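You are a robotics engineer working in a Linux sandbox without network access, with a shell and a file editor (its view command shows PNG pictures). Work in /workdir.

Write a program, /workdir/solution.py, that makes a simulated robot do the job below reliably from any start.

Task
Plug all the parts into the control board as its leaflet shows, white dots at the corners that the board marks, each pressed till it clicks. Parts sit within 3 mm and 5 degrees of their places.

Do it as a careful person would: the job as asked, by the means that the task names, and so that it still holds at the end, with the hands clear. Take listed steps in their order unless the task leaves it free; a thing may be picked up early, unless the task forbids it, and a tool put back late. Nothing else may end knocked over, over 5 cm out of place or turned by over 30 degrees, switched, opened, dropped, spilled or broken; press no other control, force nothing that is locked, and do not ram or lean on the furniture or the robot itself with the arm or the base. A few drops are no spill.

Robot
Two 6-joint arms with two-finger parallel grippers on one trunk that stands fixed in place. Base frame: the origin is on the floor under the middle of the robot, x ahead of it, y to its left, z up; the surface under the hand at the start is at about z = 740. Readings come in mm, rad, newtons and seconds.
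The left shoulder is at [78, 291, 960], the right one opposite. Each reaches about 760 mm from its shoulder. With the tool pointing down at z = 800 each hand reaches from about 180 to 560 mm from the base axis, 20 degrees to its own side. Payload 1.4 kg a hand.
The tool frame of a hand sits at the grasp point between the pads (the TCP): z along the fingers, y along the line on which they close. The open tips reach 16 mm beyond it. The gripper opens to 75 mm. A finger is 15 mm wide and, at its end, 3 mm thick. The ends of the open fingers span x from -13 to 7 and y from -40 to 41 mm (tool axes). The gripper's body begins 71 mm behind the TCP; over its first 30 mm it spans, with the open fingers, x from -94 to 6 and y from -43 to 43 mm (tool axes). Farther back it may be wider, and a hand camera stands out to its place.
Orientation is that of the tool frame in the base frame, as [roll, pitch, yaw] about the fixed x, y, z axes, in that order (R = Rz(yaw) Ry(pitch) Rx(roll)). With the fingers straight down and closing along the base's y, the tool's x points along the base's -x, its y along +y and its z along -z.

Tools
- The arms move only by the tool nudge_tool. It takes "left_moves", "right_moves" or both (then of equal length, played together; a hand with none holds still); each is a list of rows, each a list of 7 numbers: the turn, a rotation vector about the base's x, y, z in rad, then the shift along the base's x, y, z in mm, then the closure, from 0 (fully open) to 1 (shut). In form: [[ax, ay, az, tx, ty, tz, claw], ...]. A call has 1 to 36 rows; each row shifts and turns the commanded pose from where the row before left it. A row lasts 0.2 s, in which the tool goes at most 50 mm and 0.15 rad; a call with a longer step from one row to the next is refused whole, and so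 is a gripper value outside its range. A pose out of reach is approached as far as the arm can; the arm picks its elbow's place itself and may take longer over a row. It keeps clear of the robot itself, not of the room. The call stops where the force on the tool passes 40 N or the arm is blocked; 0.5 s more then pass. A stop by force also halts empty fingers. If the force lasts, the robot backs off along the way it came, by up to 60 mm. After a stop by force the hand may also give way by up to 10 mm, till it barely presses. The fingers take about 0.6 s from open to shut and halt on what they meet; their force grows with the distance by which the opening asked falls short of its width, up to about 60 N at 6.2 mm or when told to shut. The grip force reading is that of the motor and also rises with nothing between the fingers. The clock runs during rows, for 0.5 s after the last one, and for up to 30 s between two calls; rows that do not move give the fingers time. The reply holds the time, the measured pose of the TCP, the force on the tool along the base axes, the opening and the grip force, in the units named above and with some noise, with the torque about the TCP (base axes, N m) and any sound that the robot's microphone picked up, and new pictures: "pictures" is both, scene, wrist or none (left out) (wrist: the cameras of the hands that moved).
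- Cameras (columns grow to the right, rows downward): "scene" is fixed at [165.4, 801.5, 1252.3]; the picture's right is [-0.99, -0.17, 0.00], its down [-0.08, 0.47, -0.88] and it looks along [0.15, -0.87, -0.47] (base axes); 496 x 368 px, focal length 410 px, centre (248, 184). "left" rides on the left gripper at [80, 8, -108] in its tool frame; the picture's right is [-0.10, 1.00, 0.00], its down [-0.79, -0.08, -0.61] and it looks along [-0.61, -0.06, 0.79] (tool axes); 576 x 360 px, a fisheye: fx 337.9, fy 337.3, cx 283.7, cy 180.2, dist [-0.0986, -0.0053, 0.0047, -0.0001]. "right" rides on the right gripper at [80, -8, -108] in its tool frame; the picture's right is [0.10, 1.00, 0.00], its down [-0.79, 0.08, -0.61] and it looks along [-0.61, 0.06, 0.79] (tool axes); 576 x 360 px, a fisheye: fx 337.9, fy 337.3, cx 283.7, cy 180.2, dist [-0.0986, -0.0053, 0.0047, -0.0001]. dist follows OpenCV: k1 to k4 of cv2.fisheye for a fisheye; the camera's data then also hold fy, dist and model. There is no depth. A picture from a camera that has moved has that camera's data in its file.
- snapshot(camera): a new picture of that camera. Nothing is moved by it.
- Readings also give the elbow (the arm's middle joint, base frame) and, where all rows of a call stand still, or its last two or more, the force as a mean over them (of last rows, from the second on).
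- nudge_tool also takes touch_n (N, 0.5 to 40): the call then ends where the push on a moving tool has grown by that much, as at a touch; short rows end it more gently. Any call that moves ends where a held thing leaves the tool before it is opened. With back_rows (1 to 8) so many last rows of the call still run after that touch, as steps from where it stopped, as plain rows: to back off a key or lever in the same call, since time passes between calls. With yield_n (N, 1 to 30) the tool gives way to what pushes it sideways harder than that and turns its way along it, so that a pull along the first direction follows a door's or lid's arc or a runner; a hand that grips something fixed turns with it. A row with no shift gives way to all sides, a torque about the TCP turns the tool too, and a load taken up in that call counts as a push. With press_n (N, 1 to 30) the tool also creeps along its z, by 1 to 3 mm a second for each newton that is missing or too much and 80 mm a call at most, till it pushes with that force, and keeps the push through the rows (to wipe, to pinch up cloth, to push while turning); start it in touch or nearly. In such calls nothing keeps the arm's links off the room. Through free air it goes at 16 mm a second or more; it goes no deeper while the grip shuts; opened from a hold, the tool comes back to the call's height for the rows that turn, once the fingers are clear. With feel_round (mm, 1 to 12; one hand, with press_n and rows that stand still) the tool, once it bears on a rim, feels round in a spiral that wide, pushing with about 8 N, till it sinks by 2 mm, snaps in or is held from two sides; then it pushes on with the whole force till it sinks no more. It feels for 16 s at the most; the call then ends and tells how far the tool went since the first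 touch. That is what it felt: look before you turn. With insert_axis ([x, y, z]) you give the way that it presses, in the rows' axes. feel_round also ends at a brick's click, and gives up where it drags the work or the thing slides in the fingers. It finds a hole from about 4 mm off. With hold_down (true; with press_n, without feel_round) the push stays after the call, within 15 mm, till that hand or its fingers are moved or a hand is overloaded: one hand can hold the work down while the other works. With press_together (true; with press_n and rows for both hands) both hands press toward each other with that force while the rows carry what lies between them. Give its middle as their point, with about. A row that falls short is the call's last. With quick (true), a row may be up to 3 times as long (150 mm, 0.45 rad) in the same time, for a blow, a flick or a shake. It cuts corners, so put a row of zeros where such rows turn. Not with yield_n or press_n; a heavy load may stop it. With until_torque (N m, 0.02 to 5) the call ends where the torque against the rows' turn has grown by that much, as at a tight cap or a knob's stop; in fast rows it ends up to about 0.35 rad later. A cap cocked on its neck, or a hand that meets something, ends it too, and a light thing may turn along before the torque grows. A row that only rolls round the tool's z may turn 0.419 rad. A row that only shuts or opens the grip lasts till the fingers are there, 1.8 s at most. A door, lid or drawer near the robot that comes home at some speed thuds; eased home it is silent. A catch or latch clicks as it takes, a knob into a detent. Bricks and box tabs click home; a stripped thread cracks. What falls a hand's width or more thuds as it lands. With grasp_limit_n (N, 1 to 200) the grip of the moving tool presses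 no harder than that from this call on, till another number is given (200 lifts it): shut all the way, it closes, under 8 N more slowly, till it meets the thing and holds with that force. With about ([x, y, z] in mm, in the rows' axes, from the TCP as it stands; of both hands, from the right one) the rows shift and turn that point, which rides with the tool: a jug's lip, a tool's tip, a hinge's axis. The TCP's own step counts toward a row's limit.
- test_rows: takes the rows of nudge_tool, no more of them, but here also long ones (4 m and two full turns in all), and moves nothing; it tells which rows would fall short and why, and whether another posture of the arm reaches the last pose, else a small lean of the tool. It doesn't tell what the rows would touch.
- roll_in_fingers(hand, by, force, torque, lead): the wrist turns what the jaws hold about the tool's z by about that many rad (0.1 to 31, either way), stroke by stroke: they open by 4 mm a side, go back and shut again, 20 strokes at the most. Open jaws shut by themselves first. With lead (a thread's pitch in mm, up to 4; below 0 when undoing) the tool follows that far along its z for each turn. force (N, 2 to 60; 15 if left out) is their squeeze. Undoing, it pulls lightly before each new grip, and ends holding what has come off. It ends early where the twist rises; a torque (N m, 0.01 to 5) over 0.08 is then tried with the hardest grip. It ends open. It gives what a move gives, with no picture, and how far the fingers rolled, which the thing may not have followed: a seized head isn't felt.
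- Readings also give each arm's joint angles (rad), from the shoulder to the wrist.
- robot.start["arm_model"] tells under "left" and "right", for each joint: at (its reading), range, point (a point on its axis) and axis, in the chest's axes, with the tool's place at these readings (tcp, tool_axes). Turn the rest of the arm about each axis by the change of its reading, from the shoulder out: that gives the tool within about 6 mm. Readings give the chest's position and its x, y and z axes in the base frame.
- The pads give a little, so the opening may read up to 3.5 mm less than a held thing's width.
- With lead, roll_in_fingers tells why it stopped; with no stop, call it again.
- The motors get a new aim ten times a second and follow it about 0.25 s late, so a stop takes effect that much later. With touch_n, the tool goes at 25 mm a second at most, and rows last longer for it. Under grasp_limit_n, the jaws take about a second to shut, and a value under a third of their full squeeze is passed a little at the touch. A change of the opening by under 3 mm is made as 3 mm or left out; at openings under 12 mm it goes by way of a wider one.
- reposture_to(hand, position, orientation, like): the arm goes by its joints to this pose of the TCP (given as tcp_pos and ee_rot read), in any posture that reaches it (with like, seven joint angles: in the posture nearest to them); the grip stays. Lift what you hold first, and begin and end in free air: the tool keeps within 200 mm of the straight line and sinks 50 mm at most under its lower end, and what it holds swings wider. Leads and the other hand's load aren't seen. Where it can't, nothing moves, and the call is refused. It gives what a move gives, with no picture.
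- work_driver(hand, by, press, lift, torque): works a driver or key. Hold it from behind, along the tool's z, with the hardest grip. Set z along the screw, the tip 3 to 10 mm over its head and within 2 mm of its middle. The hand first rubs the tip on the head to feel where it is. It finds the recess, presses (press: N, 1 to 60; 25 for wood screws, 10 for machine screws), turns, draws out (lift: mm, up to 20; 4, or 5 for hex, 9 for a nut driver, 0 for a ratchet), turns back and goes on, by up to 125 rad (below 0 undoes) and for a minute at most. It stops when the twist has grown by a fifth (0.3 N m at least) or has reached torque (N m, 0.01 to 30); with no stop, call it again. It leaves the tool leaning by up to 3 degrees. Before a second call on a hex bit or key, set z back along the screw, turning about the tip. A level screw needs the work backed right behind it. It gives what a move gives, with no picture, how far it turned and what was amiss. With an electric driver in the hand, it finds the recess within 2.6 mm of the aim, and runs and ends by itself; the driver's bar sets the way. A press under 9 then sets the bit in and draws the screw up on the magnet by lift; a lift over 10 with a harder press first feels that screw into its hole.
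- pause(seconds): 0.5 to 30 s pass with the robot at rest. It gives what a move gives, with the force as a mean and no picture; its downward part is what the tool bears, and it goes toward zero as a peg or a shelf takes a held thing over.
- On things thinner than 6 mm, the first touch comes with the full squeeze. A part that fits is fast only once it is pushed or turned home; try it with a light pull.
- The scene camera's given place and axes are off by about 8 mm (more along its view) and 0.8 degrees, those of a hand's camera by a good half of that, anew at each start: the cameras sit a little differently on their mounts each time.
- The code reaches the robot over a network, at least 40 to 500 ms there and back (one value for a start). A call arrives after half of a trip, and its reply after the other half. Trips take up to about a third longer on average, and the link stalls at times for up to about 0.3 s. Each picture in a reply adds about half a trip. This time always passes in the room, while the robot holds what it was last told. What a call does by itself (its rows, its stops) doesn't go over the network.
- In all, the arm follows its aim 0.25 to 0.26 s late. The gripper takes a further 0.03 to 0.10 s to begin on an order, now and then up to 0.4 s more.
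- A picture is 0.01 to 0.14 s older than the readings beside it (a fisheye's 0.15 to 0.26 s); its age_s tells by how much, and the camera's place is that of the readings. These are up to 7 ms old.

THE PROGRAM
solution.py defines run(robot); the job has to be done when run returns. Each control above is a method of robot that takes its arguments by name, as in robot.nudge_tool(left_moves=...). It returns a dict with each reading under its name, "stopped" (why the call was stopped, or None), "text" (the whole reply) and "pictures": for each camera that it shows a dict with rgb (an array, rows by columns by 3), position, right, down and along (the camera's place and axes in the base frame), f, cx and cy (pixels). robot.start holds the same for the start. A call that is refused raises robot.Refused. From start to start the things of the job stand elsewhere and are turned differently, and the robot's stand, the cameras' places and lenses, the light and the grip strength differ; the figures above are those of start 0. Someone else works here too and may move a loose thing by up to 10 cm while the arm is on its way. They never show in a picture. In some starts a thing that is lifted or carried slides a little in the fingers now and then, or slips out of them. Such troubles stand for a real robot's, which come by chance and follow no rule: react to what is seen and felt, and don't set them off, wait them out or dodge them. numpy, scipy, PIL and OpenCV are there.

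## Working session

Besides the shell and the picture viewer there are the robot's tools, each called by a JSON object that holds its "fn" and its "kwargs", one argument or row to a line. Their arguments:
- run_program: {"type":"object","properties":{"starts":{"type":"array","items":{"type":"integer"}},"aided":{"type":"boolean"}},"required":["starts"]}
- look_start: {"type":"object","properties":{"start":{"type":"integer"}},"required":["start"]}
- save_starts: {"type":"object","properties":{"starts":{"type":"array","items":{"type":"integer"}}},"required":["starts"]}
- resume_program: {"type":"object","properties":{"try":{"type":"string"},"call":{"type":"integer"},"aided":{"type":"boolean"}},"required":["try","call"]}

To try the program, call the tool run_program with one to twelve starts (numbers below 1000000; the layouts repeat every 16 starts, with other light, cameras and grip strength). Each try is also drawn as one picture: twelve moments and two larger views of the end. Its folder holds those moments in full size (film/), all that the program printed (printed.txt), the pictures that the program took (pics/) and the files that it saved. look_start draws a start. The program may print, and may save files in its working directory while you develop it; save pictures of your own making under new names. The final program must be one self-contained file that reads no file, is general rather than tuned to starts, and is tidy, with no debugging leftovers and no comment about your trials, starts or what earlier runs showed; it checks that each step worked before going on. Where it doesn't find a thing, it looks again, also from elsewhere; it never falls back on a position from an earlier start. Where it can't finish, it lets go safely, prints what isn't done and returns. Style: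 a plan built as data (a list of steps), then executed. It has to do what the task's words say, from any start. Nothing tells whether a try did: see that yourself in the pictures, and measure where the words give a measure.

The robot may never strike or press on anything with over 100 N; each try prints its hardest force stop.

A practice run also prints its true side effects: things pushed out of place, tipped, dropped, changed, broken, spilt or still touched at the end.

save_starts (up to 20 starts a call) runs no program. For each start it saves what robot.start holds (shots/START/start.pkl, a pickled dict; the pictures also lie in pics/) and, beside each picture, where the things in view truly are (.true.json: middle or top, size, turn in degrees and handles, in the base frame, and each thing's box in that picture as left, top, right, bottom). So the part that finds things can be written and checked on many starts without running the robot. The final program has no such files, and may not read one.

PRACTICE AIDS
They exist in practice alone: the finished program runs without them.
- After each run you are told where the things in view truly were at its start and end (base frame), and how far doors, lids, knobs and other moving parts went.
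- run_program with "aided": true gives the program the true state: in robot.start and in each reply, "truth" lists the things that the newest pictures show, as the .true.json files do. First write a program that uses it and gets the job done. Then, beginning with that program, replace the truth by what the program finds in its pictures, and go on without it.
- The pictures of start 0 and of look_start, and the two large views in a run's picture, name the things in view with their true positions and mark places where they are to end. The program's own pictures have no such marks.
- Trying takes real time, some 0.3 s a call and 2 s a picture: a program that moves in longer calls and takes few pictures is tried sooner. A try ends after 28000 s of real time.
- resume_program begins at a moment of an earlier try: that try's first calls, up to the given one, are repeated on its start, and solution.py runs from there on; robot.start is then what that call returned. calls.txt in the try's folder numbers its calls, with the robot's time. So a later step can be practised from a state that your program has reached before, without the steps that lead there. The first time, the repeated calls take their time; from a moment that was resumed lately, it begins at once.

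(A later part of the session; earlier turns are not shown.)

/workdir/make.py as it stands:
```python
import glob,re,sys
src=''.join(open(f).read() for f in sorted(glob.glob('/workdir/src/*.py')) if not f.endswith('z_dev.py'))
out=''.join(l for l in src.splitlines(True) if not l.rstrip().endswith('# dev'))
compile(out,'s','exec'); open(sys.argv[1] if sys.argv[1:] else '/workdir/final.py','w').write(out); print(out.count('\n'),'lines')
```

```bash
cd /workdir; ls; wc -l src/*.py final.py; cat solution.py
```

```text
__pycache__
ba1.pkl
ba1.py
ba2.pkl
base0.py
bm.py
bm2.pkl
bm2.py
built.py
built_old.py
cache
cache.py
cams.pkl
cl.py
data.py
dev.py
e1.py
e2.py
e3.py
e4.py
e5.py
e6.py
e7.py
e8.py
ed.py
ev.py
fg.py
fg2.pkl
fg2.py
final.py
fitlib.py
fm.pkl
foc.py
fp.py
full_solution.py
geo.py
harness.py
ins.py
kin.py
kin0.py
km.py
km2.py
make.py
mont.py
o1.txt
o2.txt
pd.py
pics
plot.py
pm.py
pm0.pkl
pm2.pkl
pm2.py
reg.pkl
reg.py
runs
s2.py
s4.py
sh2.py
shots
show.py
solution.py
src
src_ctx4
src_ctx8a
src_ctx9a
start0
survey_solution.py
sweep.py
t.py
t10.py
t11.py
t12.py
t13.py
t14.py
t15.py
t16.py
t17.py
t18.py
t19.py
t2.py
t20.py
t21.py
t22.py
t23.py
t24.py
t25.py
t26.py
t27.py
t28.py
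t29.py
t29b.py
t3.py
t30.py
t31.py
t32.py
t33.py
t34.py
t35.py
t36.py
t4.py
t5.py
t6.py
t7.py
t8.py
t9.py
tr.py
truth.py
v
    67 src/a_head.py
    37 src/b_shapes.py
   111 src/c_model.py
   109 src/d_render.py
   165 src/e_compare.py
   397 src/e_find.py
    65 src/f_kin.py
   382 src/g_hand.py
   347 src/h_plan.py
   257 src/i_work.py
   341 src/j_move.py
    46 src/k_run.py
     4 src/z_dev.py
  2282 final.py
  4610 total
import sys; sys.path.insert(0,"/workdir")
from harness import *
def run(robot): whole(robot)
```

```bash
cd /workdir; python3 dev.py; python3 make.py; cp final.py solution.py; python3 -m pyflakes final.py 2>/dev/null | head; wc final.py; cat src/k_run.py; cat harness.py
```

```text
2282 lines
  2282  14658 118745 final.py


def clear_hands(shop):
    """Sets down whatever is still held and parks both hands."""
    for hand in shop.hands:
        if hand.load:
            recover(shop, hand)
        hand.closure = 0.0
        if shop.terrain and not hand.parked:
            shop.park(hand, rest=3)


# ---------------------------------------------------------------- the plan

Step = namedtuple("Step", "title action arguments", defaults=[()])
PLAN = [
    Step("find where the hands' cameras sit", Workshop.prepare),
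    Step("find the board and the parts", Workshop.survey),
    Step("bring forward the parts that lie behind the board", fetch_far_parts),
    *[Step(f"plug the {name} into {label}", plug, (name, label)) for name, label in LEAFLET],
]
LAST_STEP = Step("take the hands clear", clear_hands)


def attempt(shop, step):
    """Carries out a step, up to three times if it meets trouble, and tells whether it worked."""
    for _ in range(3):
        try:
            step.action(shop, *step.arguments)
            return True
        except (Trouble, shop.refusal, np.linalg.LinAlgError) as trouble:
            trace("ATTEMPT", trouble)  # dev
            print(f"{step.title}: {trouble}")
    return False


def run(robot):
    shop, left = Workshop(robot), list(PLAN)
    shop, left = resumed(shop, left)  # dev
    while left and attempt(shop, left[0]):
        trace("DONE", left[0].title)  # dev
        left.pop(0)
        checkpoint(shop, len(left))  # dev
    if not attempt(shop, LAST_STEP):
        left.append(LAST_STEP)
    print("Not done: " + "; ".join(step.title for step in left) if left else "All parts have clicked home.")
"""dev harness: logs calls, traces, checkpoints"""
import sys; sys.path.insert(0,'/workdir')
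import os,pickle,time,copyreg,io
import built
from built import *
cv2.setNumThreads(1)
def fmt(x):
    if isinstance(x,(float,np.floating)): return f'{x:.2f}'
    if isinstance(x,(np.ndarray,tuple,list)): return '['+' '.join(fmt(v) for v in x)+']'
    return str(x)
class Log:
    def __init__(s,robot,n=0): s.robot=robot; s.start=robot.start; s.Refused=robot.Refused; s.n=n; s.t=0; s.last=robot.start; s.f=open('trace.txt','w'); s.c=open('replies.txt','w'); s.p=open('calls.pkl','wb'); pickle.dump(('start',{},{a:b for a,b in robot.start.items() if a not in('pictures','text')}),s.p)
    def __getattr__(s,name):
        def f(**k):
            r=getattr(s.robot,name)(**k); s.n+=1; s.t=r.get('time_s',s.t); s.last=r
            s.c.write(f"#{s.n} {name} { {a:(len(b) if 'moves' in a else b) for a,b in k.items()} }\n{r['text']}\n"); s.c.flush()
            pickle.dump((name,k,{a:b for a,b in r.items() if a not in('pictures','text')}),s.p); s.p.flush()
            if r.get('stopped'): trace('STOPPED',r['stopped'])
            return r
        return f
R=None
def trace(*a): R.f.write(f'{R.n} {R.t:.0f}s c{time.process_time():.0f} '+' '.join(map(fmt,a))+'\n'); R.f.flush()
def keep(tag,hand,W,extra=None):
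    if tag=='look' and not KEEP_LOOK: return
    p=hand.reply['pictures'].get(hand.side)
    if not p: return
    d=dict(extra=extra,cal=hand.calibration.bench_place(),tag=tag,n=R.n,side=hand.side,p=dict(p,rgb=cv2.imencode('.png',p['rgb'])[1]),tool=hand.tool(),mount=hand.mount,gap=hand.gap,place=W.place,truth=hand.reply.get('truth'),joints=hand.joints,
        board=W.board,parts=[(q.kind.name,q.frame if q.seat is None else W.board@q.seat,q.grip,q.seat is not None) for q in W.parts])
    os.makedirs('keep',exist_ok=True); pickle.dump(d,open(f'keep/{R.n:04d}_{tag}.pkl','wb'))
KEEP_LOOK=False
built.trace=trace; built.keep=keep
class P(pickle.Pickler):
    def persistent_id(s,o):
        if isinstance(o,Log): return 'robot'
        if o is R.Refused: return 'refused'
        if isinstance(o,Kind): return 'k'+o.name
        if isinstance(o,Terrain): return 'terrain'
        if isinstance(o,np.ndarray) and o.size>40000: return 'big'
KINDS={}
class U(pickle.Unpickler):
    def persistent_load(s,i):
        if i=='robot': return R
        if i[0]=='k':
            if i not in KINDS: KINDS[i]=Kind(i[1:])
            return KINDS[i]
def checkpoint(W,extra=None):
    os.makedirs('ck',exist_ok=True); P(open(f'ck/{R.n}.pkl','wb')).dump((W,extra)); trace('CHECKPOINT')
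built.checkpoint=checkpoint
def begin(robot,n=0):
    global R; R=Log(robot,n); return R
def restore(robot,run,n):
    begin(robot,n); W,extra=U(open(f'/workdir/runs/{run}/ck/{n}.pkl','rb')).load()
    for h in W.hands: h.lens.grids={}
    W.refusal=robot.Refused; W.map_terrain(); return W,extra
TW=np.repeat([DEG,1],3)
import traceback,resource
def go():
    try: built.run(R)
    except Exception: trace('CRASH',traceback.format_exc()); print('crash')
    print('cpu',int(time.process_time()),'MB',resource.getrusage(0).ru_maxrss//1024)
def whole(robot): begin(robot); go()
def resume(robot,run,n,count=99):
    W,left=restore(robot,run,n); built.Workshop.__init__=lambda *a:None; built.resumed=lambda *a:(W,PLAN[-left:][:count]); go()
```

{"fn": "run_program", "kwargs": {
  "starts": [65,66,68,69,71]
}}

```text
start 65: the program ran to its end; ended at 2237 s after 723 calls; force stops 0; side effects: none; picture: runs/033_start65/film.png
truly, at the start (base frame, mm): processor module middle [325.0, 148.0, 758.0], turned -148.0 degrees; regulator module middle [412.0, 246.0, 757.0], turned 29.0 degrees; receiver module middle [649.0, 345.0, 750.0], turned 173.0 degrees; motor driver middle [513.0, 365.0, 756.0], turned 13.0 degrees; motor driver middle [344.0, 63.0, 756.0], turned -57.0 degrees; plug-in relay middle [402.0, 305.0, 756.0], turned -70.0 degrees; plug-in relay middle [590.0, 103.0, 756.0], turned 101.0 degrees; green blade fuse middle [304.0, -174.0, 752.0], turned -46.0 degrees; orange blade fuse middle [294.0, 77.0, 752.0], turned -26.0 degrees; red blade fuse middle [356.0, -42.0, 752.0], turned 51.0 degrees; two-way terminal block middle [610.0, -214.0, 755.0], turned -38.0 degrees; two-way terminal block middle [344.0, -127.0, 755.0], turned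 78.0 degrees; three-way terminal block middle [551.0, -195.0, 755.0], turned -52.0 degrees; four-way terminal block middle [571.0, 24.0, 755.0], turned -69.0 degrees; speed knob middle [538.0, 303.0, 756.0], turned -39.0 degrees; dusting brush middle [340.0, 565.0, 783.0], turned -90.0 degrees
truly, at the end (base frame, mm): processor module middle [420.0, 44.0, 775.0], turned -90.0 degrees; regulator module middle [468.0, 24.0, 775.0], turned -90.0 degrees; receiver module middle [469.0, -10.0, 776.0], turned -90.0 degrees; motor driver middle [468.0, 60.0, 777.0], turned -90.0 degrees; motor driver middle [468.0, 96.0, 777.0], turned -89.0 degrees; plug-in relay middle [468.0, 168.0, 781.0], turned -90.0 degrees; plug-in relay middle [468.0, 132.0, 781.0], turned 89.0 degrees; green blade fuse middle [421.0, 168.0, 781.0], turned 90.0 degrees; orange blade fuse middle [421.0, 130.0, 780.0], turned 91.0 degrees; red blade fuse middle [420.0, 92.0, 780.0], turned 90.0 degrees; two-way terminal block middle [513.0, 126.0, 777.0], turned -90.0 degrees; two-way terminal block middle [513.0, 168.0, 777.0], turned -91.0 degrees; three-way terminal block middle [513.0, 72.0, 777.0], turned -90.0 degrees; four-way terminal block middle [513.0, 10.0, 777.0], turned -90.0 degrees; speed knob middle [421.0, -8.0, 786.0], turned -55.0 degrees; flux jar middle [345.0, 465.0, 765.0], turned -90.0 degrees
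All parts have clicked home.

start 66: the program ran to its end; ended at 2185 s after 657 calls; force stops 0; side effects: none; picture: runs/033_start66/film.png
truly, at the start (base frame, mm): processor module middle [597.0, 254.0, 749.0], turned -103.0 degrees; regulator module middle [360.0, 219.0, 757.0], turned -176.0 degrees; receiver module middle [290.0, 100.0, 758.0], turned -33.0 degrees; motor driver middle [540.0, 258.0, 756.0], turned 52.0 degrees; motor driver middle [554.0, 126.0, 756.0], turned -60.0 degrees; plug-in relay middle [225.0, 272.0, 752.0], turned 173.0 degrees; plug-in relay middle [530.0, 24.0, 756.0], turned 55.0 degrees; green blade fuse middle [526.0, -77.0, 752.0], turned -122.0 degrees; orange blade fuse middle [239.0, -173.0, 752.0], turned -79.0 degrees; red blade fuse middle [239.0, -87.0, 752.0], turned -176.0 degrees; two-way terminal block middle [341.0, -237.0, 755.0], turned 124.0 degrees; two-way terminal block middle [496.0, -266.0, 755.0], turned 154.0 degrees; three-way terminal block middle [395.0, -250.0, 755.0], turned 46.0 degrees; four-way terminal block middle [440.0, -219.0, 755.0], turned 3.0 degrees; speed knob middle [261.0, 8.0, 756.0], turned 149.0 degrees; folded club t-shirt middle [380.0, -468.0, 771.0], turned -89.0 degrees
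truly, at the end (base frame, mm): processor module middle [371.0, -56.0, 775.0], turned -90.0 degrees; regulator module middle [419.0, -76.0, 775.0], turned -90.0 degrees; receiver module middle [419.0, -110.0, 776.0], turned -90.0 degrees; motor driver middle [419.0, -40.0, 777.0], turned -89.0 degrees; motor driver middle [419.0, -4.0, 777.0], turned -90.0 degrees; plug-in relay middle [419.0, 32.0, 781.0], turned -90.0 degrees; plug-in relay middle [419.0, 68.0, 781.0], turned -90.0 degrees; green blade fuse middle [371.0, 68.0, 780.0], turned 90.0 degrees; orange blade fuse middle [371.0, 30.0, 781.0], turned -89.0 degrees; red blade fuse middle [371.0, -8.0, 780.0], turned 90.0 degrees; two-way terminal block middle [464.0, 26.0, 777.0], turned -91.0 degrees; two-way terminal block middle [464.0, 68.0, 777.0], turned -90.0 degrees; three-way terminal block middle [464.0, -28.0, 777.0], turned -90.0 degrees; four-way terminal block middle [464.0, -90.0, 777.0], turned -90.0 degrees; speed knob middle [371.0, -108.0, 786.0], turned -34.0 degrees; dusting brush middle [290.0, 465.0, 783.0], turned -90.0 degrees
All parts have clicked home.

start 68: the program ran to its end; ended at 1849 s after 636 calls; force stops 0; side effects: none; picture: runs/033_start68/film.png
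truly, at the start (base frame, mm): processor module middle [488.0, 362.0, 758.0], turned -149.0 degrees; regulator module middle [341.0, 196.0, 757.0], turned 40.0 degrees; receiver module middle [291.0, 303.0, 758.0], turned -116.0 degrees; motor driver middle [269.0, 167.0, 748.0], turned -41.0 degrees; motor driver middle [323.0, 344.0, 756.0], turned 5.0 degrees; plug-in relay middle [432.0, 279.0, 756.0], turned 115.0 degrees; plug-in relay middle [419.0, 386.0, 754.0], turned 167.0 degrees; green blade fuse middle [399.0, -204.0, 752.0], turned -63.0 degrees; orange blade fuse middle [568.0, -206.0, 752.0], turned -90.0 degrees; red blade fuse middle [465.0, -133.0, 752.0], turned 132.0 degrees; two-way terminal block middle [576.0, 230.0, 755.0], turned -107.0 degrees; two-way terminal block middle [586.0, 136.0, 755.0], turned -36.0 degrees; three-way terminal block middle [321.0, 126.0, 755.0], turned 16.0 degrees; four-way terminal block middle [598.0, -9.0, 755.0], turned -78.0 degrees; speed knob middle [520.0, 283.0, 756.0], turned 63.0 degrees; flux jar middle [345.0, 465.0, 765.0], turned -90.0 degrees
truly, at the end (base frame, mm): processor module middle [419.0, 44.0, 775.0], turned -90.0 degrees; regulator module middle [467.0, 24.0, 775.0], turned -90.0 degrees; receiver module middle [467.0, -10.0, 776.0], turned -91.0 degrees; motor driver middle [467.0, 60.0, 777.0], turned -90.0 degrees; motor driver middle [468.0, 96.0, 777.0], turned -90.0 degrees; plug-in relay middle [468.0, 132.0, 781.0], turned 89.0 degrees; plug-in relay middle [468.0, 168.0, 781.0], turned 90.0 degrees; green blade fuse middle [420.0, 168.0, 781.0], turned -91.0 degrees; orange blade fuse middle [420.0, 130.0, 781.0], turned -91.0 degrees; red blade fuse middle [419.0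, 92.0, 781.0], turned -91.0 degrees; two-way terminal block middle [513.0, 168.0, 777.0], turned -90.0 degrees; two-way terminal block middle [512.0, 125.0, 777.0], turned -91.0 degrees; three-way terminal block middle [512.0, 72.0, 777.0], turned -91.0 degrees; four-way terminal block middle [512.0, 10.0, 777.0], turned -90.0 degrees; speed knob middle [419.0, -8.0, 786.0], turned -165.0 degrees; flux jar middle [345.0, 465.0, 765.0], turned -90.0 degrees
All parts have clicked home.

start 69: the program ran to its end; ended at 1795 s after 679 calls; force stops 0; side effects: none; picture: runs/033_start69/film.png
truly, at the start (base frame, mm): processor module middle [514.0, 83.0, 758.0], turned 104.0 degrees; regulator module middle [418.0, 86.0, 757.0], turned -126.0 degrees; receiver module middle [250.0, 187.0, 758.0], turned 109.0 degrees; motor driver middle [363.0, 146.0, 756.0], turned -22.0 degrees; motor driver middle [297.0, 3.0, 756.0], turned -99.0 degrees; plug-in relay middle [549.0, 226.0, 756.0], turned 89.0 degrees; plug-in relay middle [266.0, -77.0, 756.0], turned 140.0 degrees; green blade fuse middle [238.0, -116.0, 752.0], turned 13.0 degrees; orange blade fuse middle [451.0, -208.0, 752.0], turned -106.0 degrees; red blade fuse middle [267.0, 69.0, 752.0], turned -78.0 degrees; two-way terminal block middle [407.0, -281.0, 755.0], turned -57.0 degrees; two-way terminal block middle [547.0, -256.0, 755.0], turned -16.0 degrees; three-way terminal block middle [354.0, -314.0, 755.0], turned -74.0 degrees; four-way terminal block middle [506.0, -312.0, 755.0], turned -48.0 degrees; speed knob middle [439.0, 223.0, 756.0], turned -22.0 degrees; flux jar middle [295.0, 315.0, 765.0], turned -90.0 degrees
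truly, at the end (base frame, mm): processor module middle [371.0, -106.0, 775.0], turned -89.0 degrees; regulator module middle [419.0, -126.0, 775.0], turned -91.0 degrees; receiver module middle [419.0, -160.0, 776.0], turned -90.0 degrees; motor driver middle [419.0, -54.0, 777.0], turned -89.0 degrees; motor driver middle [419.0, -90.0, 777.0], turned -90.0 degrees; plug-in relay middle [419.0, -18.0, 781.0], turned 90.0 degrees; plug-in relay middle [419.0, 18.0, 781.0], turned 90.0 degrees; green blade fuse middle [371.0, 18.0, 780.0], turned 90.0 degrees; orange blade fuse middle [372.0, -20.0, 780.0], turned 89.0 degrees; red blade fuse middle [371.0, -58.0, 780.0], turned 90.0 degrees; two-way terminal block middle [464.0, -24.0, 777.0], turned -91.0 degrees; two-way terminal block middle [464.0, 18.0, 777.0], turned -89.0 degrees; three-way terminal block middle [464.0, -78.0, 777.0], turned -91.0 degrees; four-way terminal block middle [464.0, -140.0, 777.0], turned -90.0 degrees; speed knob middle [371.0, -158.0, 786.0], turned 136.0 degrees; dusting brush middle [290.0, 415.0, 783.0], turned -90.0 degrees
All parts have clicked home.

start 71: the program ran to its end; ended at 1590 s after 629 calls; force stops 0; side effects: none; picture: runs/033_start71/film.png
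truly, at the start (base frame, mm): processor module middle [380.0, 286.0, 758.0], turned -47.0 degrees; regulator module middle [663.0, 347.0, 749.0], turned 174.0 degrees; receiver module middle [659.0, 175.0, 758.0], turned 39.0 degrees; motor driver middle [654.0, 234.0, 756.0], turned -103.0 degrees; motor driver middle [386.0, 74.0, 756.0], turned -41.0 degrees; plug-in relay middle [453.0, 239.0, 756.0], turned 6.0 degrees; plug-in relay middle [533.0, 176.0, 756.0], turned -170.0 degrees; green blade fuse middle [649.0, 61.0, 752.0], turned -115.0 degrees; orange blade fuse middle [399.0, -54.0, 752.0], turned 63.0 degrees; red blade fuse middle [384.0, 145.0, 752.0], turned 94.0 degrees; two-way terminal block middle [628.0, -265.0, 755.0], turned -146.0 degrees; two-way terminal block middle [368.0, -259.0, 755.0], turned -44.0 degrees; three-way terminal block middle [476.0, -178.0, 755.0], turned 20.0 degrees; four-way terminal block middle [358.0, -108.0, 755.0], turned -78.0 degrees; speed knob middle [459.0, 281.0, 756.0], turned -173.0 degrees; folded club t-shirt middle [480.0, -418.0, 771.0], turned -89.0 degrees
truly, at the end (base frame, mm): processor module middle [471.0, -6.0, 775.0], turned -90.0 degrees; regulator module middle [519.0, -26.0, 775.0], turned -90.0 degrees; receiver module middle [519.0, -60.0, 776.0], turned -90.0 degrees; motor driver middle [519.0, 10.0, 777.0], turned -91.0 degrees; motor driver middle [519.0, 46.0, 777.0], turned -90.0 degrees; plug-in relay middle [519.0, 118.0, 781.0], turned 90.0 degrees; plug-in relay middle [519.0, 82.0, 781.0], turned 90.0 degrees; green blade fuse middle [471.0, 118.0, 780.0], turned 90.0 degrees; orange blade fuse middle [471.0, 80.0, 781.0], turned 90.0 degrees; red blade fuse middle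 [471.0, 42.0, 780.0], turned 90.0 degrees; two-way terminal block middle [563.0, 76.0, 777.0], turned -91.0 degrees; two-way terminal block middle [563.0, 118.0, 777.0], turned -91.0 degrees; three-way terminal block middle [563.0, 22.0, 777.0], turned -90.0 degrees; four-way terminal block middle [563.0, -40.0, 777.0], turned -90.0 degrees; speed knob middle [471.0, -58.0, 786.0], turned 139.0 degrees; flux jar middle [395.0, 415.0, 765.0], turned -90.0 degrees
All parts have clicked home.
```

```bash
cd /workdir; cp final.py final_033.py; cp -r src src_033; for r in runs/033_*; do echo $r; ls $r | tr '\n' ' '; cat $r/printed.txt; done; head -30 runs/033_start65/calls.txt | cut -c1-200
```

```text
runs/033_start65
calls.txt film film.png pics printed.txt solution.py All parts have clicked home.
runs/033_start66
calls.txt film film.png pics printed.txt solution.py All parts have clicked home.
runs/033_start68
calls.txt film film.png pics printed.txt solution.py All parts have clicked home.
runs/033_start69
calls.txt film film.png pics printed.txt solution.py All parts have clicked home.
runs/033_start71
calls.txt film film.png pics printed.txt solution.py All parts have clicked home.
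1 4.5 s nudge_tool
2 7.8 s nudge_tool
3 12.7 s nudge_tool
4 15.8 s nudge_tool
5 20.8 s nudge_tool
6 26.6 s nudge_tool
7 32.2 s nudge_tool
8 36.0 s nudge_tool
9 41.2 s nudge_tool
10 45.3 s nudge_tool
11 49.9 s nudge_tool
12 57.8 s nudge_tool
13 61.8 s nudge_tool
14 67.4 s nudge_tool
15 73.1 s nudge_tool
16 77.4 s nudge_tool
17 82.5 s nudge_tool
18 86.8 s nudge_tool
19 90.8 s nudge_tool
20 99.2 s nudge_tool
21 136.8 s nudge_tool
22 142.3 s nudge_tool
23 146.3 s nudge_tool
24 148.3 s nudge_tool
25 151.5 s nudge_tool
26 155.6 s nudge_tool
27 159.3 s nudge_tool
28 161.2 s nudge_tool
29 163.0 s nudge_tool
30 164.8 s nudge_tool
```

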